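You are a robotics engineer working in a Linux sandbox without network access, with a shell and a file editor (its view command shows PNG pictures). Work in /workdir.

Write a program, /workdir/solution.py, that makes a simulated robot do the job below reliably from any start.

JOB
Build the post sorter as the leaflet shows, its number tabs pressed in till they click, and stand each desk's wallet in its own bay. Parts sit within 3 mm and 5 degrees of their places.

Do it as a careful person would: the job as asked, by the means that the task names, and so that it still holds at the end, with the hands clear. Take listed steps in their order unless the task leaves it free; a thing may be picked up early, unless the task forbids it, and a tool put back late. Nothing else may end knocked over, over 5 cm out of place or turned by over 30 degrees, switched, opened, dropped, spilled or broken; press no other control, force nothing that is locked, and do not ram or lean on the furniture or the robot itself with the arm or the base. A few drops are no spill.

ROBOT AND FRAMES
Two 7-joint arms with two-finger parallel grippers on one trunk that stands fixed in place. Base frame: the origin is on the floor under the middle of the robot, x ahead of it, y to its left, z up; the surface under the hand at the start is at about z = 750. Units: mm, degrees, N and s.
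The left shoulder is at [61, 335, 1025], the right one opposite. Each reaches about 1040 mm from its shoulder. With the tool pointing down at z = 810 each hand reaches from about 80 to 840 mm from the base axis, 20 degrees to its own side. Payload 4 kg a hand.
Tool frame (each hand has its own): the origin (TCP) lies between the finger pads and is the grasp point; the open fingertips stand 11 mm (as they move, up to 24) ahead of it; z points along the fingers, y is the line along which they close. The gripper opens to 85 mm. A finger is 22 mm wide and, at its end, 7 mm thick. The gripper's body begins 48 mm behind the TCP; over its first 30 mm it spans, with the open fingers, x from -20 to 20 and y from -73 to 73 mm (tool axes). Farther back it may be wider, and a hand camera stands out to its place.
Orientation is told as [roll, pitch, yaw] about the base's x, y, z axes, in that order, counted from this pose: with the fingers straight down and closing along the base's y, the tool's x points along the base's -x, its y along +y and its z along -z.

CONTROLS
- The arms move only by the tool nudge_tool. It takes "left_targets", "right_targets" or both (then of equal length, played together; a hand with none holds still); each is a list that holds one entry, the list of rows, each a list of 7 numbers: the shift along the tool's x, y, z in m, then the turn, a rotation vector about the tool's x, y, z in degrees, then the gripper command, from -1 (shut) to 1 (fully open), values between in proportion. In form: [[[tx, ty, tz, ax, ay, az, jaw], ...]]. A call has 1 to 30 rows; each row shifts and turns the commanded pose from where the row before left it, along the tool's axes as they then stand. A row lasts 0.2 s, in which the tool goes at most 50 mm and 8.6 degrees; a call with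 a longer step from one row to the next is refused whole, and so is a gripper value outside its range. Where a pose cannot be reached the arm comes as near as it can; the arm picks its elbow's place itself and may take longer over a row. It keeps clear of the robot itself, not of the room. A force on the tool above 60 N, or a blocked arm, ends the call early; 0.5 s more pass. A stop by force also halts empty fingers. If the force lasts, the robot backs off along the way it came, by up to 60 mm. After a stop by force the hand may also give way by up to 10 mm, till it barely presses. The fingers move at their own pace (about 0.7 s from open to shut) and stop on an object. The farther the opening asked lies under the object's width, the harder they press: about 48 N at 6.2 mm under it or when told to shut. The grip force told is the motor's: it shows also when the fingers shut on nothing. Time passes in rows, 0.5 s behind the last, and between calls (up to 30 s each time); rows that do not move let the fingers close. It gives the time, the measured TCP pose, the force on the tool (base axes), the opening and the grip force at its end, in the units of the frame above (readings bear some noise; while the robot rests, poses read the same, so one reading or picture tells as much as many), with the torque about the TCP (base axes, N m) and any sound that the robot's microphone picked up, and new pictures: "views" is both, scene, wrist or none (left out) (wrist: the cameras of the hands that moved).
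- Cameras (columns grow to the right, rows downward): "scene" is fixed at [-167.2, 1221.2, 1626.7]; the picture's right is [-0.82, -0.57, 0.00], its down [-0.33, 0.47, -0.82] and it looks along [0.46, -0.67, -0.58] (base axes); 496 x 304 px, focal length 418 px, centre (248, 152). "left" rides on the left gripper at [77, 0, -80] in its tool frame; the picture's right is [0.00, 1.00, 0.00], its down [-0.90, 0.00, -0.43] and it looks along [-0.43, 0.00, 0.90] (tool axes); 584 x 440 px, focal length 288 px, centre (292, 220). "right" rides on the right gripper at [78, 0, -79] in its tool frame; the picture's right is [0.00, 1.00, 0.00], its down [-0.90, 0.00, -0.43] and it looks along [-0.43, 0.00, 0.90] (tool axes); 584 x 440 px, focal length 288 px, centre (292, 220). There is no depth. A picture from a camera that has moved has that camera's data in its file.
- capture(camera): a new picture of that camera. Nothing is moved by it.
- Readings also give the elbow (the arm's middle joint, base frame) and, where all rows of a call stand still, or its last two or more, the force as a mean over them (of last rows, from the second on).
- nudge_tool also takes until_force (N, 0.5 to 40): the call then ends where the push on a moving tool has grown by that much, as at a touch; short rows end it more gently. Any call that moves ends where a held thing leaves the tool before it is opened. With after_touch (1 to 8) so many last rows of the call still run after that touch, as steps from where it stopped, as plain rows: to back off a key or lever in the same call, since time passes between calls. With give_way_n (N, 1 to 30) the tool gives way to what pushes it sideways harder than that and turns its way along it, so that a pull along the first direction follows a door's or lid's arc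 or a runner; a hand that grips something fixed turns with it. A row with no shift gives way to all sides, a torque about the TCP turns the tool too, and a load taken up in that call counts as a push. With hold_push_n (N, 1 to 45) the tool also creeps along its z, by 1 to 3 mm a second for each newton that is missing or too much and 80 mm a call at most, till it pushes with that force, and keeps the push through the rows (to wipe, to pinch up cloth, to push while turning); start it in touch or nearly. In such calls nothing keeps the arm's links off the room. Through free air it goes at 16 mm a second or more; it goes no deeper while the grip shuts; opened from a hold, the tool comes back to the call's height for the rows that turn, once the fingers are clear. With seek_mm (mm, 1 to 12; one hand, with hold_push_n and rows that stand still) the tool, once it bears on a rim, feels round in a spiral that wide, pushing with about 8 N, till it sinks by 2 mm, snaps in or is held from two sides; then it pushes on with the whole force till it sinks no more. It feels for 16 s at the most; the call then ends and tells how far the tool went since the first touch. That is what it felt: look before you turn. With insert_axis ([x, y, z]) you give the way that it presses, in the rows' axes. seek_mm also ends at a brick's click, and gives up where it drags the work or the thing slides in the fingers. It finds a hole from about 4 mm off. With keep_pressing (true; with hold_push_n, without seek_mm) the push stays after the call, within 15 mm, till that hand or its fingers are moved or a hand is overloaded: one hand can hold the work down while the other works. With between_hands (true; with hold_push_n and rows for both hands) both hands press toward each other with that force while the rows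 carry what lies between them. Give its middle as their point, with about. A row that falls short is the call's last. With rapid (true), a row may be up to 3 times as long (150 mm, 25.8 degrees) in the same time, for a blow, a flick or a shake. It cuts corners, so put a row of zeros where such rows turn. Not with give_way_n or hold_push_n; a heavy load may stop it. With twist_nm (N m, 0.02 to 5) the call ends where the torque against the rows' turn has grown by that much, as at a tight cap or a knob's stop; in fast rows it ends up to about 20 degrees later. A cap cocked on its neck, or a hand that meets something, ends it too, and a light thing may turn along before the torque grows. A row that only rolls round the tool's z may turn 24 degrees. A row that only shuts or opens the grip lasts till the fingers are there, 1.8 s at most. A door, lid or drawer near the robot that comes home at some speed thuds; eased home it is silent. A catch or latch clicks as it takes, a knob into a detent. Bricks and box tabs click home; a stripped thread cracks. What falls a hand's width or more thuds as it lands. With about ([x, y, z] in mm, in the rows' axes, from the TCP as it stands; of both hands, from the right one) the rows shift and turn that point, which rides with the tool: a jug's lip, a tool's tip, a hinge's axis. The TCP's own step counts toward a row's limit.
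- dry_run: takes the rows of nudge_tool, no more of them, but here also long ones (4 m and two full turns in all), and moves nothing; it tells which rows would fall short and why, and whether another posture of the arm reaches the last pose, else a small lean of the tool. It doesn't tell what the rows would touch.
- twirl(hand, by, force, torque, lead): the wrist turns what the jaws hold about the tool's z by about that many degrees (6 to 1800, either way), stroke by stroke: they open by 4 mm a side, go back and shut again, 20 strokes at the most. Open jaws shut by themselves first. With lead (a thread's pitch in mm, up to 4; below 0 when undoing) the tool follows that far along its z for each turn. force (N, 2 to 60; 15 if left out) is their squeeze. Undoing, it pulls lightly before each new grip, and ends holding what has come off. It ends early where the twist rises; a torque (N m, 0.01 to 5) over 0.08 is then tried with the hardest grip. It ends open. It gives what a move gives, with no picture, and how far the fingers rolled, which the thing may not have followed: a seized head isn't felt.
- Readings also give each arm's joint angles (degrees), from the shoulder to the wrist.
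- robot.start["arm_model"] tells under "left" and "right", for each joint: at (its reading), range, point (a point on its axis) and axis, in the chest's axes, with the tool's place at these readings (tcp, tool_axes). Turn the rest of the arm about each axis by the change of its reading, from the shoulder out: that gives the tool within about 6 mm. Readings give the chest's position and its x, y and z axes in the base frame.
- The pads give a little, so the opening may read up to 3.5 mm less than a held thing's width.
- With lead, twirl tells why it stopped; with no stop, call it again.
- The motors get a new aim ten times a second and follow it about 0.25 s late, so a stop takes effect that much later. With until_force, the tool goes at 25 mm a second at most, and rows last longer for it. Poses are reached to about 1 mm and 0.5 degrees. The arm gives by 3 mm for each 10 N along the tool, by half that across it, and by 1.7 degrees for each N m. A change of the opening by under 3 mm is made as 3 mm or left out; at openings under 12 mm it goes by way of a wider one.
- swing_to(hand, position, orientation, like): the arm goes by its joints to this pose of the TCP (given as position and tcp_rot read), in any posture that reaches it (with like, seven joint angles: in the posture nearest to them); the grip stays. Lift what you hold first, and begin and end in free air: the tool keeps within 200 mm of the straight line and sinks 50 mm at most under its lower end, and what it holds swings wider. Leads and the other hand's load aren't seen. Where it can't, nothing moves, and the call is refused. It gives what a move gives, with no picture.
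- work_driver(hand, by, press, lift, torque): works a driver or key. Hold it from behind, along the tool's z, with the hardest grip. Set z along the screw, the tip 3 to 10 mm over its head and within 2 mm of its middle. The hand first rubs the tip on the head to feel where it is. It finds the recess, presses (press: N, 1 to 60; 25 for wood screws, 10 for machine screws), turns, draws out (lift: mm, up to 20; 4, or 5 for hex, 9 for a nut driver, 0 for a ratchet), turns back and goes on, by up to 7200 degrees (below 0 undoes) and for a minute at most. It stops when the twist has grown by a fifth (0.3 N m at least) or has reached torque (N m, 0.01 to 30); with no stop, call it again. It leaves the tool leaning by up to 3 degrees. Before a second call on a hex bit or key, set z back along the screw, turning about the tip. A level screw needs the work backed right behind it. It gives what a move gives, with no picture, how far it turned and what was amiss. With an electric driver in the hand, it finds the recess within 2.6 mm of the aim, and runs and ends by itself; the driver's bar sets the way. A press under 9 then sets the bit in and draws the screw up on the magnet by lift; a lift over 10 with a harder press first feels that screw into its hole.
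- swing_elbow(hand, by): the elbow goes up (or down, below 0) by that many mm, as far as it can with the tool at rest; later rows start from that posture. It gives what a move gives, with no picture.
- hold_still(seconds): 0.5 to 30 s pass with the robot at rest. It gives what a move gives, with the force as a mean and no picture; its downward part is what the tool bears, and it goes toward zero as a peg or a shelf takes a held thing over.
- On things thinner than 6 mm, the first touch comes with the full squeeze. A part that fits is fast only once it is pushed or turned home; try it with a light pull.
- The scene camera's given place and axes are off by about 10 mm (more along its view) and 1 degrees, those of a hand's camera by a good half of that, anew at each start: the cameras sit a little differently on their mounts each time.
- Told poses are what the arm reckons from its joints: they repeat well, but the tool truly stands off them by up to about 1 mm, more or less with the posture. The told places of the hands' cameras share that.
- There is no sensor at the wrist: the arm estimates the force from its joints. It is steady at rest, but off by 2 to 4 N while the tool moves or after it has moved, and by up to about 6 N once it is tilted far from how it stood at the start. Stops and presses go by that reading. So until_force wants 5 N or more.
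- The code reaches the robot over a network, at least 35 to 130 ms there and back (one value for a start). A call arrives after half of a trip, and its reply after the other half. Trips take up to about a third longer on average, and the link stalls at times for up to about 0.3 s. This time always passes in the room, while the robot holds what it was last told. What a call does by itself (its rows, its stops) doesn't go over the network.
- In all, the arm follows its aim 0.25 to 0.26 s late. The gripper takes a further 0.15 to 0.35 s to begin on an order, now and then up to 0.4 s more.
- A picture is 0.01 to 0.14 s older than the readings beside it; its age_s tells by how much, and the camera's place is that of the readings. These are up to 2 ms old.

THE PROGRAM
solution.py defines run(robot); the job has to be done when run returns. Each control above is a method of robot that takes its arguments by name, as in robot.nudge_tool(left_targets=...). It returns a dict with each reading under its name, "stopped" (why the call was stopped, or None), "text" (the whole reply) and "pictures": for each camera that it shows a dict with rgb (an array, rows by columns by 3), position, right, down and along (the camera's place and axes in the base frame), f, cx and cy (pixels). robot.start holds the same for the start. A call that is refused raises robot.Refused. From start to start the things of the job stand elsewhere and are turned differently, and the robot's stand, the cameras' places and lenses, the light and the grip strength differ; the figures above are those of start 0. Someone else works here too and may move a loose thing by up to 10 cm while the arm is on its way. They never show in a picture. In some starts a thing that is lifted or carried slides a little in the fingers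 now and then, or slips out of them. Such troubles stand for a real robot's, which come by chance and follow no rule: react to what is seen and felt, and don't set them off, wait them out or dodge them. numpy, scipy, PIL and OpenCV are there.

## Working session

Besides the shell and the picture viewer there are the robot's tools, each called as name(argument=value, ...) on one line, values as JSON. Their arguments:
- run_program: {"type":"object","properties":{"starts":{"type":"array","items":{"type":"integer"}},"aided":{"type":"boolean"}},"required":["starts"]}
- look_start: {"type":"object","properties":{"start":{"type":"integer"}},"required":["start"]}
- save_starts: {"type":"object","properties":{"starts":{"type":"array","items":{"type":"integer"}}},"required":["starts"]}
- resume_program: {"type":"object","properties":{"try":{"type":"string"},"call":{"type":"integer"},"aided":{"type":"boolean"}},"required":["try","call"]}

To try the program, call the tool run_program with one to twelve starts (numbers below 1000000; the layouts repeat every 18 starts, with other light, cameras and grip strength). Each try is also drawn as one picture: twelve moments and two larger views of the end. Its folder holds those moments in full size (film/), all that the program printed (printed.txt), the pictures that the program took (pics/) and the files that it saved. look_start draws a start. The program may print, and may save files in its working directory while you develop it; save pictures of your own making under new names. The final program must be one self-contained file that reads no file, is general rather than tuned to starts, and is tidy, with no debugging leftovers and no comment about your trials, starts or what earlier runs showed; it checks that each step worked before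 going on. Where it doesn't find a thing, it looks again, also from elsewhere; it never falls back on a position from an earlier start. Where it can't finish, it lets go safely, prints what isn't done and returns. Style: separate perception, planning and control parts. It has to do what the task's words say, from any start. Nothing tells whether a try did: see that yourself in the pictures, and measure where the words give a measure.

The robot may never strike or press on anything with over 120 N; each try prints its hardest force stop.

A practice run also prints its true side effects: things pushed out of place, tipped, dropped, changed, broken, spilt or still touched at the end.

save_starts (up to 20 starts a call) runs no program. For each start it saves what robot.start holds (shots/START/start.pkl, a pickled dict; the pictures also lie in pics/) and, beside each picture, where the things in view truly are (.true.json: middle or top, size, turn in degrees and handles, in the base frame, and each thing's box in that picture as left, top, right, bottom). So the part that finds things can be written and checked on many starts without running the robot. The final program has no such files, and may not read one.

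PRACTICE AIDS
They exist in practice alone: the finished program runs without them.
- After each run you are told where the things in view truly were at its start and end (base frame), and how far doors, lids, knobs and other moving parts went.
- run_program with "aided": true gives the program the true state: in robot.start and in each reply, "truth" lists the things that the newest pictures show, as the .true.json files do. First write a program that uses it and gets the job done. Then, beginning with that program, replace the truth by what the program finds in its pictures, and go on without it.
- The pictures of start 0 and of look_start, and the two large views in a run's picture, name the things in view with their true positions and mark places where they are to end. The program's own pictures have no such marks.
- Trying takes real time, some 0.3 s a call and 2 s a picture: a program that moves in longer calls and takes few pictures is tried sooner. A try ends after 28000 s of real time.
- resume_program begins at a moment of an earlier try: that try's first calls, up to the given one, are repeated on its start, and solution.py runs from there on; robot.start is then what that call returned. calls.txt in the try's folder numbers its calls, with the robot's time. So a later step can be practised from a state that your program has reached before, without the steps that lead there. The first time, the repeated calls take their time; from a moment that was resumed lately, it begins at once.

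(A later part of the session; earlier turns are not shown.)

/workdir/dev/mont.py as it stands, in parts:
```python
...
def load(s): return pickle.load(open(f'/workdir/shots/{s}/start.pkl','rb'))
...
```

```bash
cd /workdir; cat dev/x_survey.py dev/ef.py dev/d2.py dev/tile.py
```

```text
import pickle
class View:
    log=[]; tag=''
    def __init__(s,picture,pose,width,mount):
        View.log.append((View.tag,picture,pose,width)); pickle.dump(View.log,open('log.pkl','wb'))
def cam_over(x,y,z,yaw,lean=12):
    return place(x,y,z,yaw)@DOWN@turn(y=lean)@shift(-77,0,80)
def run(robot):
    L,R=Arm(robot,'left'),Arm(robot,'right')
    tr=robot.start['truth']
    def T(name): 
        l=[t for t in tr if name in t['name']]; c=np.mean([t['centre'] for t in l],0); return place(c[0],c[1],750,l[0]['yaw'])
    def see(tag,g,h=960):
        View.tag=tag
        if L.kinematics.best_line(L.joints,L.aim,g)[2]<0: print('skip',tag); return
        try: L.travel(g,h); L.look()
        except Trouble as e: print(tag,e)
    R.travel(place(280,-480,1130,90)@DOWN,1100)
    for x,y in [(480,680),(520,330),(500,-30)]: see('survey',cam_over(x,y,1250,180,15),1050)
    W=T('wallet'); see('wallets',cam_over(*W[:2,3],1120,yaw_of(W)-90,25))
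    for x,y in [(380,-130),(400,150)]: see('tabs',cam_over(x,y,1120,180,15),1000)
    B=T('base'); x,y=B[:2,3]
    for yaw,z,lean in [(-45,990,0),(-135,990,0),(-225,990,0),(-315,990,0),(-270,880,0),(-180,900,22),(-90,880,0)]:
        see('calib',place(x,y,z,yaw)@DOWN@shift(0,0,z-768)@turn(y=lean)@shift(0,0,768-z),860)
    P=T('divider'); P[:3,3]=np.mean([t['centre'] for t in tr if t['size'][1]==193],0)*[1,1,0]+[0,0,750]
    see('rack',cam_over(*P[:2,3],1130,yaw_of(P)-90,12),1000)
    L.grip(22)
    see('plate',P@place(66,0,200,-90)@DOWN,950); see('plate',P@place(-33,0,200,90)@DOWN,950)
    L.grip(40)
    Q=T('rail'); yaw=wrap(yaw_of(Q)+90,180)
    see('rail',cam_over(*Q[:2,3],1000,yaw+180,12),940)
    see('rail',cam_over(Q[0,3]-70,Q[1,3],1000,yaw,0),940)
    see('rail',cam_over(Q[0,3],Q[1,3],1100,yaw-90,12),940)
"""dev edge fitting with free geometry"""
import pickle,numpy as np,cv2
from scipy.spatial.transform import Rotation as Rot
from scipy.optimize import least_squares
from scipy.ndimage import map_coordinates
R0=np.diag([-1.,1,-1])
def Rz(a): return Rot.from_euler('z',a,degrees=True).as_matrix()
def rv(v): return Rot.from_rotvec(np.radians(v)).as_matrix()
CN=Rot.from_matrix(np.array([[0,1,0],[-0.9026,0,-0.4305],[-0.4305,0,0.9026]]).T).as_matrix()
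class V:
    def __init__(s,st,p,mode='cam',h='left'):
        s.rgb=p['rgb']; s.g=cv2.GaussianBlur(p['rgb'].astype('f4'),(0,0),0.6); s.f=p['f']
        s.Rt=Rot.from_euler('xyz',st[h+'_tcp_rot'],degrees=True).as_matrix()@R0; s.pt=np.array(st[h+'_position'])
        s.C=Rot.from_matrix(np.stack([p['right'],p['down'],p['along']],1)).as_matrix(); s.c=np.array(p['position'])
        if mode=='tcp': s.C=s.Rt@CN; s.c=s.pt+s.Rt@np.array([75.6,1.1,-79.4])
        s.mask=cv2.dilate((cv2.GaussianBlur(p['rgb'].max(2),(0,0),3)<48).astype('u1'),np.ones((25,25)))
        s.mask[:235]=0
    def cam(s,he): return s.c+s.C@he[:3], s.C@rv(he[3:6])
    def proj(s,P,he):
        c,C=s.cam(he); X=(P-c)@C; x=X[:,:2]/X[:,2:]
        x=x*(1+he[7]*(x**2).sum(1,keepdims=True))
        return x*s.f*(1+he[6])+[291.5,219.5]
def search(v,u,t,r,pol):
    n=np.stack([-t[:,1],t[:,0]],1); ds=np.arange(-r-1,r+1.01,0.5)
    pr=0
    for k in(-1.5,0,1.5):
        q=u[:,None]+n[:,None]*ds[None,:,None]+t[:,None]*k
        pr=pr+np.stack([map_coordinates(v.g[...,c],[q[...,1],q[...,0]],order=1,mode='nearest') for c in range(3)],-1)/3
    d=(pr[:,2:]-pr[:,:-2])
    g=np.where(pol[:,None]==0,np.linalg.norm(d,axis=2)/1.73,d.mean(2)*pol[:,None])
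    i=np.clip(g[:,1:-1].argmax(1)+1,1,g.shape[1]-2); a=np.arange(len(u))
    l,m,rr=g[a,i-1],g[a,i],g[a,i+1]
    off=ds[1:-1][i]+0.5*0.5*(l-rr)/np.minimum(l-2*m+rr,-1e-6)
    ok=(m>3)&(m>=l)&(m>=rr)&(u[:,0]>5)&(u[:,0]<578)&(u[:,1]>5)&(u[:,1]<434)
    ui=np.clip(u.astype(int),0,[583,439]); ok&=v.mask[ui[:,1],ui[:,0]]==0
    return u+n*off[:,None],n,ok,m
def fit(views,segs,par,free,radii,vis=None,step=4,verbose=True):
    """segs(par)-> array (n,2,3) world, pol (n,); par dict incl 'he' entries"""
    HE=['hx','hy','hz','ha','hb','hc','hf','hk']
    for k in HE: par.setdefault(k,0.)
    S,pol=segs(par); idx=[];ts=[]
    for i,s in enumerate(S):
        L=np.linalg.norm(s[1]-s[0]); n=max(1,int(L/step)); m=min(1.5/L,0.4)
        idx+= [i]*n; ts+=list(m+(1-2*m)*(np.arange(n)+.5)/n)
    idx=np.array(idx);ts=np.array(ts)[:,None]; pol=np.array(pol)[idx]
    def pts(p):
        S=segs(p)[0]; return S[idx,0]*(1-ts)+S[idx,1]*ts, S[idx,1]-S[idx,0]
    for r in radii:
        P,D=pts(par); he=np.array([par[k] for k in HE]); obs=[]
        for v in views:
            u=v.proj(P,he); t=v.proj(P+D/np.linalg.norm(D,axis=1,keepdims=True)*.1,he)-u; t/=np.linalg.norm(t,axis=1,keepdims=True)
            q,n,ok,m=search(v,u,t,r,pol)
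            if vis: ok&=vis(v,par,P,idx)
            obs.append((q[ok],n[ok],ok))
        def res(x,split=False):
            p=dict(par);p.update(zip(free,x)); P=pts(p)[0]; he=np.array([p[k] for k in HE])
            o=[((v.proj(P[ok],he)-q)*n).sum(1) for v,(q,n,ok) in zip(views,obs)]
            return o if split else np.concatenate(o)
        sol=least_squares(res,[par[k] for k in free],loss='cauchy',f_scale=max(0.3,r/5),x_scale='jac',max_nfev=30)
        par.update(zip(free,sol.x))
    o=res(sol.x,True)
    if verbose:
        print({k:round(float(par[k]),4 if k in('hf','hk') else 2) for k in free}); print('med',[round(float(np.median(np.abs(x))),2) if len(x) else None for x in o])
    return par
def draw(v,segs,par,sc=3):
    he=np.array([par.get(k,0) for k in ['hx','hy','hz','ha','hb','hc','hf','hk']])
    im=cv2.resize(v.rgb,None,fx=sc,fy=sc,interpolation=cv2.INTER_CUBIC)
    for s in segs(par)[0]:
        u=((v.proj(s,he)+.5)*sc-.5)*16
        if np.abs(u).max()<1e6: cv2.line(im,tuple(u[0].astype(int)),tuple(u[1].astype(int)),(255,0,255),1,cv2.LINE_AA,4)
    return im[...,::-1]
from ef import *
log=pickle.load(open('/workdir/runs/005_start0/log.pkl','rb'))[:14]
def segs(p):
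    S=[];pol=[]
    def rect(x0,x1,y0,y1,z,po):
        c=[(x0,y0,z),(x1,y0,z),(x1,y1,z),(x0,y1,z)]
        for i in range(4): S.append((c[i],c[(i+1)%4]));pol.append(po)
    for k in range(-3,4):
        w=p['we'] if abs(k)==3 else p['w']; x=k*p['pitch']
        rect(x-w/2,x+w/2,p['y0'],p['y1'],0,1)
    for k in range(6):
        x=(k-2.5)*p['pitch']; rect(x-p['sw']/2,x+p['sw']/2,p['sy']-p['sd']/2,p['sy']+p['sd']/2,p['sz'],1)
    S=np.array(S,float)@(Rz(p['yaw'])@rv([p['rx'],p['ry'],0])).T+[p['x'],p['y'],p['z']]
    return S,pol
if __name__=='__main__':
  for mode in ['cam','tcp']:
    views=[V(s,p,mode) for s,p in log]
    par=dict(x=463,y=272,z=766,yaw=-96,rx=0,ry=0,pitch=42,w=4.6,we=6.6,y0=-51,y1=69.5,sw=24.6,sd=11,sy=-108.5,sz=0)
    fit(views,segs,par,['x','y','z','yaw','hx','hy','hz','ha','hb','hc'],[12,12,8,5,3])
    fit(views,segs,par,['x','y','z','yaw','rx','ry','hx','hy','hz','ha','hb','hc','w','we','y1','sw','sd','sy','sz'],[3,2])
    fit(views,segs,par,['x','y','z','yaw','rx','ry','hx','hy','hz','ha','hb','hc','w','we','y1','sw','sd','sy','sz','hf','hk','pitch'],[3,2])
    pickle.dump(par,open(f'/workdir/v/par_{mode}.pkl','wb'))
  cv2.imwrite('/workdir/v/a.png',draw(views[7],segs,par,2))
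#!/usr/bin/env python3
# tile.py out cols scale rot files...
import sys,numpy as np,cv2,os
out,cols,sc,rot=sys.argv[1],int(sys.argv[2]),float(sys.argv[3]),int(sys.argv[4])
ims=[]
for f in sys.argv[5:]:
    crop=None
    if ':' in f: f,c=f.split(':'); crop=list(map(int,c.split(',')))
    im=cv2.imread(f)
    if crop: im=im[crop[1]:crop[3],crop[0]:crop[2]]
    if rot: im=im[::-1,::-1]
    im=cv2.resize(im,None,fx=sc,fy=sc,interpolation=cv2.INTER_CUBIC if sc>=1 else cv2.INTER_AREA)
    cv2.putText(im,os.path.basename(f)[:-4],(4,14),0,0.45,(0,255,255),1)
    ims.append(im)
H=max(i.shape[0] for i in ims);W=max(i.shape[1] for i in ims)
ims=[np.pad(i,((0,H-i.shape[0]),(0,W-i.shape[1]),(0,0))) for i in ims]
while len(ims)%cols: ims.append(np.zeros_like(ims[0]))
cv2.imwrite(out,np.vstack([np.hstack(ims[r:r+cols]) for r in range(0,len(ims),cols)]))
```

run_program(starts=[9,10,11,12,13,14,15,16,17], aided=true)

```text
start 9: the program ran to its end; ended at 99 s after 67 calls; force stops 0; side effects: none; picture: runs/012_start9/film.png
truly, at the start (base frame, mm): sorter base middle [562.0, 339.0, 766.0], turned -171.0 degrees; bay divider middle [501.0, 740.0, 809.0], turned -62.0 degrees; end wall middle [516.0, 711.0, 809.0], turned -62.0 degrees; bay divider middle [532.0, 682.0, 809.0], turned -62.0 degrees; bay divider middle [547.0, 653.0, 809.0], turned -62.0 degrees; end wall middle [563.0, 624.0, 809.0], turned -62.0 degrees; bay divider middle [578.0, 594.0, 809.0], turned -62.0 degrees; bay divider middle [593.0, 565.0, 809.0], turned -62.0 degrees; comb rail middle [331.0, 618.0, 763.0], turned 105.0 degrees; red post wallet middle [642.0, 55.0, 811.0], turned -86.0 degrees; orange post wallet middle [647.0, -21.0, 811.0], turned -86.0 degrees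; yellow post wallet middle [633.0, 169.0, 811.0], turned -86.0 degrees; green post wallet middle [644.0, 17.0, 811.0], turned -86.0 degrees; blue post wallet middle [636.0, 131.0, 811.0], turned -86.0 degrees; purple post wallet middle [639.0, 93.0, 811.0], turned -86.0 degrees; orange number tab middle [382.0, 195.0, 757.0], turned -132.0 degrees
truly, at the end (base frame, mm): sorter base middle [562.0, 339.0, 766.0], turned -171.0 degrees; bay divider middle [501.0, 740.0, 809.0], turned -62.0 degrees; end wall middle [516.0, 711.0, 809.0], turned -62.0 degrees; bay divider middle [532.0, 682.0, 809.0], turned -62.0 degrees; bay divider middle [547.0, 653.0, 809.0], turned -62.0 degrees; end wall middle [563.0, 624.0, 809.0], turned -62.0 degrees; bay divider middle [578.0, 594.0, 809.0], turned -62.0 degrees; bay divider middle [593.0, 565.0, 809.0], turned -62.0 degrees; comb rail middle [331.0, 618.0, 763.0], turned 105.0 degrees; red post wallet middle [642.0, 55.0, 811.0], turned -86.0 degrees; orange post wallet middle [647.0, -21.0, 811.0], turned -86.0 degrees; yellow post wallet middle [633.0, 169.0, 811.0], turned -86.0 degrees; green post wallet middle [644.0, 17.0, 811.0], turned -86.0 degrees; blue post wallet middle [636.0, 131.0, 811.0], turned -86.0 degrees; purple post wallet middle [639.0, 93.0, 811.0], turned -86.0 degrees; orange number tab middle [382.0, 195.0, 757.0], turned -132.0 degrees

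start 10: the program ran to its end; ended at 106 s after 68 calls; force stops 0; side effects: none; picture: runs/012_start10/film.png
truly, at the start (base frame, mm): sorter base middle [443.0, 341.0, 766.0], turned -81.0 degrees; bay divider middle [456.0, 750.0, 809.0], turned -75.0 degrees; end wall middle [465.0, 718.0, 809.0], turned -75.0 degrees; bay divider middle [473.0, 686.0, 809.0], turned -75.0 degrees; bay divider middle [482.0, 654.0, 809.0], turned -75.0 degrees; end wall middle [490.0, 622.0, 809.0], turned -75.0 degrees; bay divider middle [499.0, 590.0, 809.0], turned -75.0 degrees; bay divider middle [507.0, 558.0, 809.0], turned -75.0 degrees; comb rail middle [299.0, 628.0, 763.0], turned -98.0 degrees; red post wallet middle [583.0, 38.0, 811.0], turned -73.0 degrees; orange post wallet middle [605.0, -35.0, 811.0], turned -73.0 degrees; yellow post wallet middle [550.0, 147.0, 811.0], turned -73.0 degrees; green post wallet middle [594.0, 1.0, 811.0], turned -73.0 degrees; blue post wallet middle [561.0, 110.0, 811.0], turned -73.0 degrees; purple post wallet middle [572.0, 74.0, 811.0], turned -73.0 degrees; orange number tab middle [283.0, 195.0, 757.0], turned -28.0 degrees
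truly, at the end (base frame, mm): sorter base middle [443.0, 341.0, 766.0], turned -81.0 degrees; bay divider middle [456.0, 750.0, 809.0], turned -75.0 degrees; end wall middle [465.0, 718.0, 809.0], turned -75.0 degrees; bay divider middle [473.0, 686.0, 809.0], turned -75.0 degrees; bay divider middle [482.0, 654.0, 809.0], turned -75.0 degrees; end wall middle [490.0, 622.0, 809.0], turned -75.0 degrees; bay divider middle [499.0, 590.0, 809.0], turned -75.0 degrees; bay divider middle [507.0, 558.0, 809.0], turned -75.0 degrees; comb rail middle [299.0, 628.0, 763.0], turned -98.0 degrees; red post wallet middle [583.0, 38.0, 811.0], turned -73.0 degrees; orange post wallet middle [605.0, -35.0, 811.0], turned -73.0 degrees; yellow post wallet middle [550.0, 147.0, 811.0], turned -73.0 degrees; green post wallet middle [594.0, 1.0, 811.0], turned -73.0 degrees; blue post wallet middle [561.0, 110.0, 811.0], turned -73.0 degrees; purple post wallet middle [572.0, 74.0, 811.0], turned -73.0 degrees; orange number tab middle [283.0, 195.0, 757.0], turned -28.0 degrees

start 11: the program ran to its end; ended at 104 s after 68 calls; force stops 0; side effects: none; picture: runs/012_start11/film.png
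truly, at the start (base frame, mm): sorter base middle [442.0, 249.0, 766.0], turned -96.0 degrees; bay divider middle [511.0, 666.0, 809.0], turned -112.0 degrees; end wall middle [498.0, 636.0, 809.0], turned -112.0 degrees; bay divider middle [486.0, 605.0, 809.0], turned -112.0 degrees; bay divider middle [474.0, 574.0, 809.0], turned -112.0 degrees; end wall middle [461.0, 544.0, 809.0], turned -112.0 degrees; bay divider middle [449.0, 513.0, 809.0], turned -112.0 degrees; bay divider middle [437.0, 483.0, 809.0], turned -112.0 degrees; comb rail middle [247.0, 567.0, 763.0], turned 79.0 degrees; red post wallet middle [544.0, -86.0, 811.0], turned -66.0 degrees; orange post wallet middle [574.0, -155.0, 811.0], turned -66.0 degrees; yellow post wallet middle [497.0, 18.0, 811.0], turned -66.0 degrees; green post wallet middle [559.0, -121.0, 811.0], turned -66.0 degrees; blue post wallet middle [513.0, -16.0, 811.0], turned -66.0 degrees; purple post wallet middle [528.0, -51.0, 811.0], turned -66.0 degrees; red number tab middle [232.0, -70.0, 757.0], turned 38.0 degrees
truly, at the end (base frame, mm): sorter base middle [442.0, 249.0, 766.0], turned -96.0 degrees; bay divider middle [511.0, 666.0, 809.0], turned -112.0 degrees; end wall middle [498.0, 636.0, 809.0], turned -112.0 degrees; bay divider middle [486.0, 605.0, 809.0], turned -112.0 degrees; bay divider middle [474.0, 574.0, 809.0], turned -112.0 degrees; end wall middle [461.0, 544.0, 809.0], turned -112.0 degrees; bay divider middle [449.0, 513.0, 809.0], turned -112.0 degrees; bay divider middle [437.0, 483.0, 809.0], turned -112.0 degrees; comb rail middle [247.0, 567.0, 763.0], turned 79.0 degrees; red post wallet middle [544.0, -86.0, 811.0], turned -66.0 degrees; orange post wallet middle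 [574.0, -155.0, 811.0], turned -66.0 degrees; yellow post wallet middle [497.0, 18.0, 811.0], turned -66.0 degrees; green post wallet middle [559.0, -121.0, 811.0], turned -66.0 degrees; blue post wallet middle [513.0, -16.0, 811.0], turned -66.0 degrees; purple post wallet middle [528.0, -51.0, 811.0], turned -66.0 degrees; red number tab middle [232.0, -70.0, 757.0], turned 38.0 degrees

start 12: the program ran to its end; ended at 102 s after 67 calls; force stops 0; side effects: none; picture: runs/012_start12/film.png
truly, at the start (base frame, mm): sorter base middle [554.0, 271.0, 766.0], turned -94.0 degrees; bay divider middle [618.0, 707.0, 809.0], turned -109.0 degrees; end wall middle [608.0, 675.0, 809.0], turned -109.0 degrees; bay divider middle [597.0, 644.0, 809.0], turned -109.0 degrees; bay divider middle [587.0, 613.0, 809.0], turned -109.0 degrees; end wall middle [576.0, 582.0, 809.0], turned -109.0 degrees; bay divider middle [565.0, 550.0, 809.0], turned -109.0 degrees; bay divider middle [555.0, 519.0, 809.0], turned -109.0 degrees; comb rail middle [407.0, 487.0, 763.0], turned 86.0 degrees; red post wallet middle [598.0, -77.0, 811.0], turned -81.0 degrees; orange post wallet middle [609.0, -152.0, 811.0], turned -81.0 degrees; yellow post wallet middle [580.0, 36.0, 811.0], turned -81.0 degrees; green post wallet middle [603.0, -115.0, 811.0], turned -81.0 degrees; blue post wallet middle [586.0, -2.0, 811.0], turned -81.0 degrees; purple post wallet middle [592.0, -39.0, 811.0], turned -81.0 degrees; red number tab middle [311.0, -47.0, 757.0], turned 171.0 degrees
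truly, at the end (base frame, mm): sorter base middle [554.0, 271.0, 766.0], turned -94.0 degrees; bay divider middle [618.0, 707.0, 809.0], turned -109.0 degrees; end wall middle [608.0, 675.0, 809.0], turned -109.0 degrees; bay divider middle [597.0, 644.0, 809.0], turned -109.0 degrees; bay divider middle [587.0, 613.0, 809.0], turned -109.0 degrees; end wall middle [576.0, 582.0, 809.0], turned -109.0 degrees; bay divider middle [565.0, 550.0, 809.0], turned -109.0 degrees; bay divider middle [555.0, 519.0, 809.0], turned -109.0 degrees; comb rail middle [407.0, 487.0, 763.0], turned 86.0 degrees; red post wallet middle [598.0, -77.0, 811.0], turned -81.0 degrees; orange post wallet middle [609.0, -152.0, 811.0], turned -81.0 degrees; yellow post wallet middle [580.0, 36.0, 811.0], turned -81.0 degrees; green post wallet middle [603.0, -115.0, 811.0], turned -81.0 degrees; blue post wallet middle [586.0, -2.0, 811.0], turned -81.0 degrees; purple post wallet middle [592.0, -39.0, 811.0], turned -81.0 degrees; red number tab middle [311.0, -47.0, 757.0], turned 171.0 degrees

start 13: the program ran to its end; ended at 102 s after 68 calls; force stops 0; side effects: none; picture: runs/012_start13/film.png
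truly, at the start (base frame, mm): sorter base middle [460.0, 236.0, 766.0], turned -9.0 degrees; bay divider middle [599.0, 607.0, 809.0], turned -72.0 degrees; end wall middle [609.0, 576.0, 809.0], turned -72.0 degrees; bay divider middle [619.0, 544.0, 809.0], turned -72.0 degrees; bay divider middle [629.0, 513.0, 809.0], turned -72.0 degrees; end wall middle [639.0, 481.0, 809.0], turned -72.0 degrees; bay divider middle [650.0, 450.0, 809.0], turned -72.0 degrees; bay divider middle [660.0, 419.0, 809.0], turned -72.0 degrees; comb rail middle [440.0, 594.0, 763.0], turned 76.0 degrees; red post wallet middle [547.0, -134.0, 811.0], turned -98.0 degrees; orange post wallet middle [537.0, -209.0, 811.0], turned -98.0 degrees; yellow post wallet middle [562.0, -21.0, 811.0], turned -98.0 degrees; green post wallet middle [542.0, -171.0, 811.0], turned -98.0 degrees; blue post wallet middle [557.0, -58.0, 811.0], turned -98.0 degrees; purple post wallet middle [552.0, -96.0, 811.0], turned -98.0 degrees; red number tab middle [351.0, 75.0, 757.0], turned -92.0 degrees
truly, at the end (base frame, mm): sorter base middle [460.0, 236.0, 766.0], turned -9.0 degrees; bay divider middle [599.0, 607.0, 809.0], turned -72.0 degrees; end wall middle [609.0, 576.0, 809.0], turned -72.0 degrees; bay divider middle [619.0, 544.0, 809.0], turned -72.0 degrees; bay divider middle [629.0, 513.0, 809.0], turned -72.0 degrees; end wall middle [639.0, 481.0, 809.0], turned -72.0 degrees; bay divider middle [650.0, 450.0, 809.0], turned -72.0 degrees; bay divider middle [660.0, 419.0, 809.0], turned -72.0 degrees; comb rail middle [440.0, 594.0, 763.0], turned 76.0 degrees; red post wallet middle [547.0, -134.0, 811.0], turned -98.0 degrees; orange post wallet middle [537.0, -209.0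, 811.0], turned -98.0 degrees; yellow post wallet middle [562.0, -21.0, 811.0], turned -98.0 degrees; green post wallet middle [542.0, -171.0, 811.0], turned -98.0 degrees; blue post wallet middle [557.0, -58.0, 811.0], turned -98.0 degrees; purple post wallet middle [552.0, -96.0, 811.0], turned -98.0 degrees; red number tab middle [351.0, 75.0, 757.0], turned -92.0 degrees

start 14: the program ran to its end; ended at 102 s after 68 calls; force stops 0; side effects: none; picture: runs/012_start14/film.png
truly, at the start (base frame, mm): sorter base middle [596.0, 281.0, 766.0], turned 79.0 degrees; bay divider middle [656.0, 673.0, 809.0], turned -97.0 degrees; end wall middle [652.0, 640.0, 809.0], turned -97.0 degrees; bay divider middle [648.0, 608.0, 809.0], turned -97.0 degrees; bay divider middle [644.0, 575.0, 809.0], turned -97.0 degrees; end wall middle [639.0, 542.0, 809.0], turned -97.0 degrees; bay divider middle [635.0, 510.0, 809.0], turned -97.0 degrees; bay divider middle [631.0, 477.0, 809.0], turned -97.0 degrees; comb rail middle [442.0, 637.0, 763.0], turned 92.0 degrees; red post wallet middle [595.0, -36.0, 811.0], turned -88.0 degrees; orange post wallet middle [597.0, -112.0, 811.0], turned -88.0 degrees; yellow post wallet middle [592.0, 77.0, 811.0], turned -88.0 degrees; green post wallet middle [596.0, -74.0, 811.0], turned -88.0 degrees; blue post wallet middle [593.0, 40.0, 811.0], turned -88.0 degrees; purple post wallet middle [594.0, 2.0, 811.0], turned -88.0 degrees; red number tab middle [343.0, 47.0, 757.0], turned 122.0 degrees
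truly, at the end (base frame, mm): sorter base middle [596.0, 281.0, 766.0], turned 79.0 degrees; bay divider middle [656.0, 673.0, 809.0], turned -97.0 degrees; end wall middle [652.0, 640.0, 809.0], turned -97.0 degrees; bay divider middle [648.0, 608.0, 809.0], turned -97.0 degrees; bay divider middle [644.0, 575.0, 809.0], turned -97.0 degrees; end wall middle [639.0, 542.0, 809.0], turned -97.0 degrees; bay divider middle [635.0, 510.0, 809.0], turned -97.0 degrees; bay divider middle [631.0, 477.0, 809.0], turned -97.0 degrees; comb rail middle [442.0, 637.0, 763.0], turned 92.0 degrees; red post wallet middle [595.0, -36.0, 811.0], turned -88.0 degrees; orange post wallet middle [597.0, -112.0, 811.0], turned -88.0 degrees; yellow post wallet middle [592.0, 77.0, 811.0], turned -88.0 degrees; green post wallet middle [596.0, -74.0, 811.0], turned -88.0 degrees; blue post wallet middle [593.0, 40.0, 811.0], turned -88.0 degrees; purple post wallet middle [594.0, 2.0, 811.0], turned -88.0 degrees; red number tab middle [343.0, 47.0, 757.0], turned 122.0 degrees

start 15: the program ran to its end; ended at 103 s after 68 calls; force stops 0; side effects: none; picture: runs/012_start15/film.png
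truly, at the start (base frame, mm): sorter base middle [473.0, 252.0, 766.0], turned -95.0 degrees; bay divider middle [550.0, 666.0, 809.0], turned -117.0 degrees; end wall middle [535.0, 637.0, 809.0], turned -117.0 degrees; bay divider middle [520.0, 608.0, 809.0], turned -117.0 degrees; bay divider middle [505.0, 578.0, 809.0], turned -117.0 degrees; end wall middle [489.0, 549.0, 809.0], turned -117.0 degrees; bay divider middle [474.0, 520.0, 809.0], turned -117.0 degrees; bay divider middle [459.0, 490.0, 809.0], turned -117.0 degrees; comb rail middle [300.0, 689.0, 763.0], turned 104.0 degrees; red post wallet middle [540.0, -74.0, 811.0], turned -83.0 degrees; orange post wallet middle [549.0, -150.0, 811.0], turned -83.0 degrees; yellow post wallet middle [527.0, 39.0, 811.0], turned -83.0 degrees; green post wallet middle [544.0, -112.0, 811.0], turned -83.0 degrees; blue post wallet middle [531.0, 1.0, 811.0], turned -83.0 degrees; purple post wallet middle [535.0, -36.0, 811.0], turned -83.0 degrees; red number tab middle [325.0, -224.0, 757.0], turned 26.0 degrees
truly, at the end (base frame, mm): sorter base middle [473.0, 252.0, 766.0], turned -95.0 degrees; bay divider middle [550.0, 666.0, 809.0], turned -117.0 degrees; end wall middle [535.0, 637.0, 809.0], turned -117.0 degrees; bay divider middle [520.0, 608.0, 809.0], turned -117.0 degrees; bay divider middle [505.0, 578.0, 809.0], turned -117.0 degrees; end wall middle [489.0, 549.0, 809.0], turned -117.0 degrees; bay divider middle [474.0, 520.0, 809.0], turned -117.0 degrees; bay divider middle [459.0, 490.0, 809.0], turned -117.0 degrees; comb rail middle [300.0, 689.0, 763.0], turned 104.0 degrees; red post wallet middle [540.0, -74.0, 811.0], turned -83.0 degrees; orange post wallet middle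 [549.0, -150.0, 811.0], turned -83.0 degrees; yellow post wallet middle [527.0, 39.0, 811.0], turned -83.0 degrees; green post wallet middle [544.0, -112.0, 811.0], turned -83.0 degrees; blue post wallet middle [531.0, 1.0, 811.0], turned -83.0 degrees; purple post wallet middle [535.0, -36.0, 811.0], turned -83.0 degrees; red number tab middle [325.0, -224.0, 757.0], turned 26.0 degrees

start 16: the program ran to its end; ended at 98 s after 66 calls; force stops 0; side effects: none; picture: runs/012_start16/film.png
truly, at the start (base frame, mm): sorter base middle [578.0, 289.0, 766.0], turned -175.0 degrees; bay divider middle [616.0, 683.0, 809.0], turned -87.0 degrees; end wall middle [618.0, 650.0, 809.0], turned -87.0 degrees; bay divider middle [619.0, 617.0, 809.0], turned -87.0 degrees; bay divider middle [621.0, 584.0, 809.0], turned -87.0 degrees; end wall middle [623.0, 551.0, 809.0], turned -87.0 degrees; bay divider middle [624.0, 518.0, 809.0], turned -87.0 degrees; bay divider middle [626.0, 485.0, 809.0], turned -87.0 degrees; comb rail middle [486.0, 635.0, 763.0], turned -85.0 degrees; red post wallet middle [693.0, -59.0, 811.0], turned -94.0 degrees; orange post wallet middle [688.0, -135.0, 811.0], turned -94.0 degrees; yellow post wallet middle [701.0, 54.0, 811.0], turned -94.0 degrees; green post wallet middle [690.0, -97.0, 811.0], turned -94.0 degrees; blue post wallet middle [698.0, 16.0, 811.0], turned -94.0 degrees; purple post wallet middle [696.0, -21.0, 811.0], turned -94.0 degrees; red number tab middle [348.0, 187.0, 757.0], turned 132.0 degrees
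truly, at the end (base frame, mm): sorter base middle [578.0, 289.0, 766.0], turned -175.0 degrees; bay divider middle [616.0, 683.0, 809.0], turned -87.0 degrees; end wall middle [618.0, 650.0, 809.0], turned -87.0 degrees; bay divider middle [619.0, 617.0, 809.0], turned -87.0 degrees; bay divider middle [621.0, 584.0, 809.0], turned -87.0 degrees; end wall middle [623.0, 551.0, 809.0], turned -87.0 degrees; bay divider middle [624.0, 518.0, 809.0], turned -87.0 degrees; bay divider middle [626.0, 485.0, 809.0], turned -87.0 degrees; comb rail middle [486.0, 635.0, 763.0], turned -85.0 degrees; red post wallet middle [693.0, -59.0, 811.0], turned -94.0 degrees; orange post wallet middle [688.0, -135.0, 811.0], turned -94.0 degrees; yellow post wallet middle [701.0, 54.0, 811.0], turned -94.0 degrees; green post wallet middle [690.0, -97.0, 811.0], turned -94.0 degrees; blue post wallet middle [698.0, 16.0, 811.0], turned -94.0 degrees; purple post wallet middle [696.0, -21.0, 811.0], turned -94.0 degrees; red number tab middle [348.0, 187.0, 757.0], turned 132.0 degrees

start 17: the program ran to its end; ended at 105 s after 67 calls; force stops 0; side effects: none; picture: runs/012_start17/film.png
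truly, at the start (base frame, mm): sorter base middle [580.0, 255.0, 766.0], turned 11.0 degrees; bay divider middle [574.0, 669.0, 809.0], turned -72.0 degrees; end wall middle [584.0, 638.0, 809.0], turned -72.0 degrees; bay divider middle [595.0, 606.0, 809.0], turned -72.0 degrees; bay divider middle [605.0, 575.0, 809.0], turned -72.0 degrees; end wall middle [615.0, 544.0, 809.0], turned -72.0 degrees; bay divider middle [625.0, 512.0, 809.0], turned -72.0 degrees; bay divider middle [636.0, 481.0, 809.0], turned -72.0 degrees; comb rail middle [405.0, 541.0, 763.0], turned 84.0 degrees; red post wallet middle [672.0, -58.0, 811.0], turned -99.0 degrees; orange post wallet middle [661.0, -133.0, 811.0], turned -99.0 degrees; yellow post wallet middle [690.0, 55.0, 811.0], turned -99.0 degrees; green post wallet middle [667.0, -95.0, 811.0], turned -99.0 degrees; blue post wallet middle [684.0, 17.0, 811.0], turned -99.0 degrees; purple post wallet middle [678.0, -20.0, 811.0], turned -99.0 degrees; red number tab middle [366.0, -100.0, 757.0], turned -117.0 degrees
truly, at the end (base frame, mm): sorter base middle [580.0, 255.0, 766.0], turned 11.0 degrees; bay divider middle [574.0, 669.0, 809.0], turned -72.0 degrees; end wall middle [584.0, 638.0, 809.0], turned -72.0 degrees; bay divider middle [595.0, 606.0, 809.0], turned -72.0 degrees; bay divider middle [605.0, 575.0, 809.0], turned -72.0 degrees; end wall middle [615.0, 544.0, 809.0], turned -72.0 degrees; bay divider middle [625.0, 512.0, 809.0], turned -72.0 degrees; bay divider middle [636.0, 481.0, 809.0], turned -72.0 degrees; comb rail middle [405.0, 541.0, 763.0], turned 84.0 degrees; red post wallet middle [672.0, -58.0, 811.0], turned -99.0 degrees; orange post wallet middle [661.0, -133.0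, 811.0], turned -99.0 degrees; yellow post wallet middle [690.0, 55.0, 811.0], turned -99.0 degrees; green post wallet middle [667.0, -95.0, 811.0], turned -99.0 degrees; blue post wallet middle [684.0, 17.0, 811.0], turned -99.0 degrees; purple post wallet middle [678.0, -20.0, 811.0], turned -99.0 degrees; red number tab middle [366.0, -100.0, 757.0], turned -117.0 degrees
```

```bash
cd /workdir; mkdir -p data; for i in 0 1 2 3 4 5 6 7 8; do cp runs/011_start$i/log.pkl data/$i.pkl; done; for i in 9 10 11 12 13 14 15 16 17; do cp runs/012_start$i/log.pkl data/$i.pkl; done; ls -la data; cat runs/012_start*/printed.txt | head; cat > dev/dump.py <<'E'
import pickle,sys,numpy as np,cv2
# dump.py out cols scale  S:i ...
out,cols,sc=sys.argv[1],int(sys.argv[2]),float(sys.argv[3])
ims=[]
for a in sys.argv[4:]:
    p=a.split(':'); log=pickle.load(open(f'/workdir/data/{p[0]}.pkl' if p[0].isdigit() else p[0],'rb')); tag,pic,pose,w=log[int(p[1])][:4]
    im=pic['rgb'][...,::-1]
    if len(p)>2: c=list(map(int,p[2].split(','))); im=im[c[1]:c[3],c[0]:c[2]]
    im=cv2.resize(im,None,fx=sc,fy=sc,interpolation=cv2.INTER_CUBIC if sc>=1 else cv2.INTER_AREA)
    cv2.putText(im,f'{p[0][-12:]}:{p[1]} {tag}',(4,14),0,0.45,(0,255,255),1); ims.append(im)
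H=max(i.shape[0] for i in ims);W=max(i.shape[1] for i in ims)
ims=[np.pad(i,((0,H-i.shape[0]),(0,W-i.shape[1]),(0,0))) for i in ims]
while len(ims)%cols: ims.append(np.zeros_like(ims[0]))
cv2.imwrite(out,np.vstack([np.hstack(ims[r:r+cols]) for r in range(0,len(ims),cols)]))
E
python3 dev/dump.py v/a.png 3 1 12:0 12:1 12:2 12:3 12:4 12:5
```

```text
total 257696
drwxr-xr-x  2 agent agent     4096 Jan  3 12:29 .
drwxr-xr-x 10 agent agent     4096 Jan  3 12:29 ..
-rw-r--r--  1 agent agent 14657099 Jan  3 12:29 0.pkl
-rw-r--r--  1 agent agent 14657099 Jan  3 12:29 1.pkl
-rw-r--r--  1 agent agent 14657099 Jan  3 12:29 10.pkl
-rw-r--r--  1 agent agent 14657099 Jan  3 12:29 11.pkl
-rw-r--r--  1 agent agent 14657099 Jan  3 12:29 12.pkl
-rw-r--r--  1 agent agent 14657099 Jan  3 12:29 13.pkl
-rw-r--r--  1 agent agent 14657099 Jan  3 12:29 14.pkl
-rw-r--r--  1 agent agent 14657099 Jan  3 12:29 15.pkl
-rw-r--r--  1 agent agent 14657099 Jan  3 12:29 16.pkl
-rw-r--r--  1 agent agent 14657099 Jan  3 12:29 17.pkl
-rw-r--r--  1 agent agent 14657099 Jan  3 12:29 2.pkl
-rw-r--r--  1 agent agent 14657099 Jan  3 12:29 3.pkl
-rw-r--r--  1 agent agent 14657099 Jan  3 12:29 4.pkl
-rw-r--r--  1 agent agent 14657099 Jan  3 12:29 5.pkl
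-rw-r--r--  1 agent agent 14657099 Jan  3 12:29 6.pkl
-rw-r--r--  1 agent agent 14657099 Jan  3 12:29 7.pkl
-rw-r--r--  1 agent agent 14657099 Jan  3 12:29 8.pkl
-rw-r--r--  1 agent agent 14657099 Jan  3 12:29 9.pkl
```

View /workdir/v/a.png

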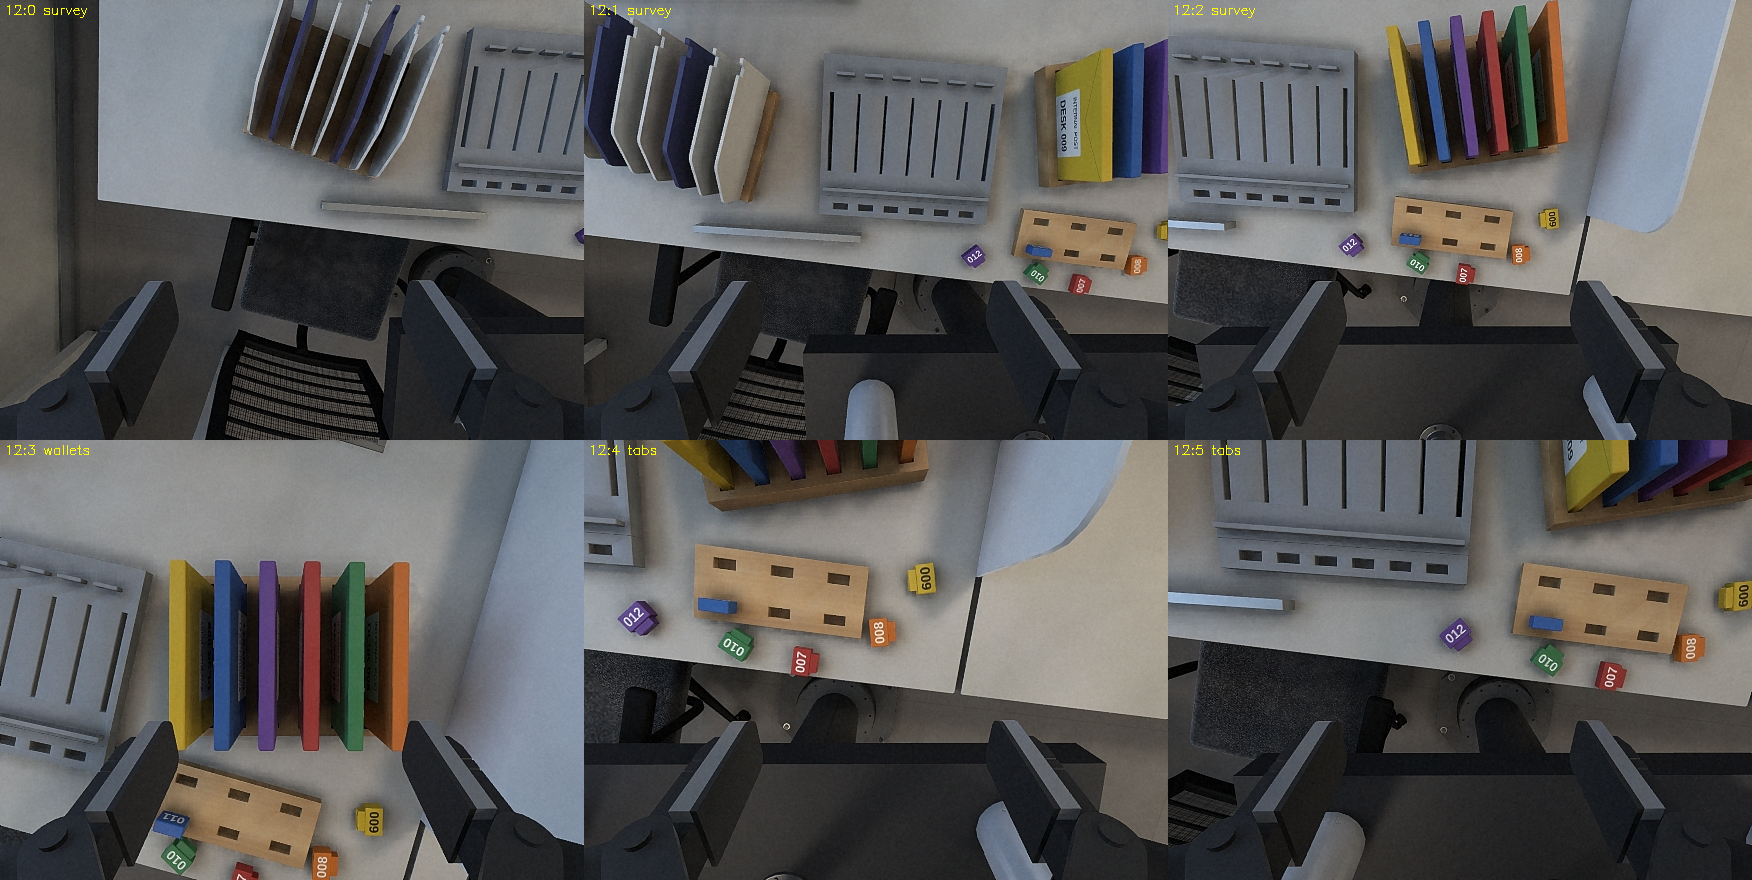

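```bash
cd /workdir; cat > dev/d5.py <<'E'
import pickle,sys,numpy as np,cv2
def rect(pic,z,x0,x1,y0,y1,s):
    X,Y=np.meshgrid(np.arange(x1,x0,-s),np.arange(y1,y0,-s),indexing='ij')
    P=np.stack([X,Y,np.full_like(X,z)],-1)-pic['position']
    C=np.stack([pic['right'],pic['down'],pic['along']],1); Q=P@C
    u=(Q[...,0]/Q[...,2]*pic['f']+291.5).astype('f4'); v=(Q[...,1]/Q[...,2]*pic['f']+219.5).astype('f4')
    return cv2.remap(pic['rgb'],u,v,cv2.INTER_CUBIC)
ims=[]
for S in range(18):
    log=pickle.load(open(f'data/{S}.pkl','rb'))
    im=rect(log[2][1],755.,170,730,-370,330,1.6)[...,::-1].copy(); cv2.putText(im,str(S),(4,16),0,0.6,(0,255,255),2); ims.append(im)
ims+= [ims[0]*0]*2
cv2.imwrite('v/a.png',np.vstack([np.hstack(ims[r:r+4]) for r in range(0,20,4)]))
E
python3 dev/d5.py; ls start0/pics; python3 dev/dump.py v/b.png 2 5 12:3:140,350,260,440 12:4:100,140,220,230 12:4:260,110,380,220 12:5:260,150,420,250
```

```text
000_left.json
000_left.png
000_right.json
000_right.png
000_scene.json
000_scene.png
```

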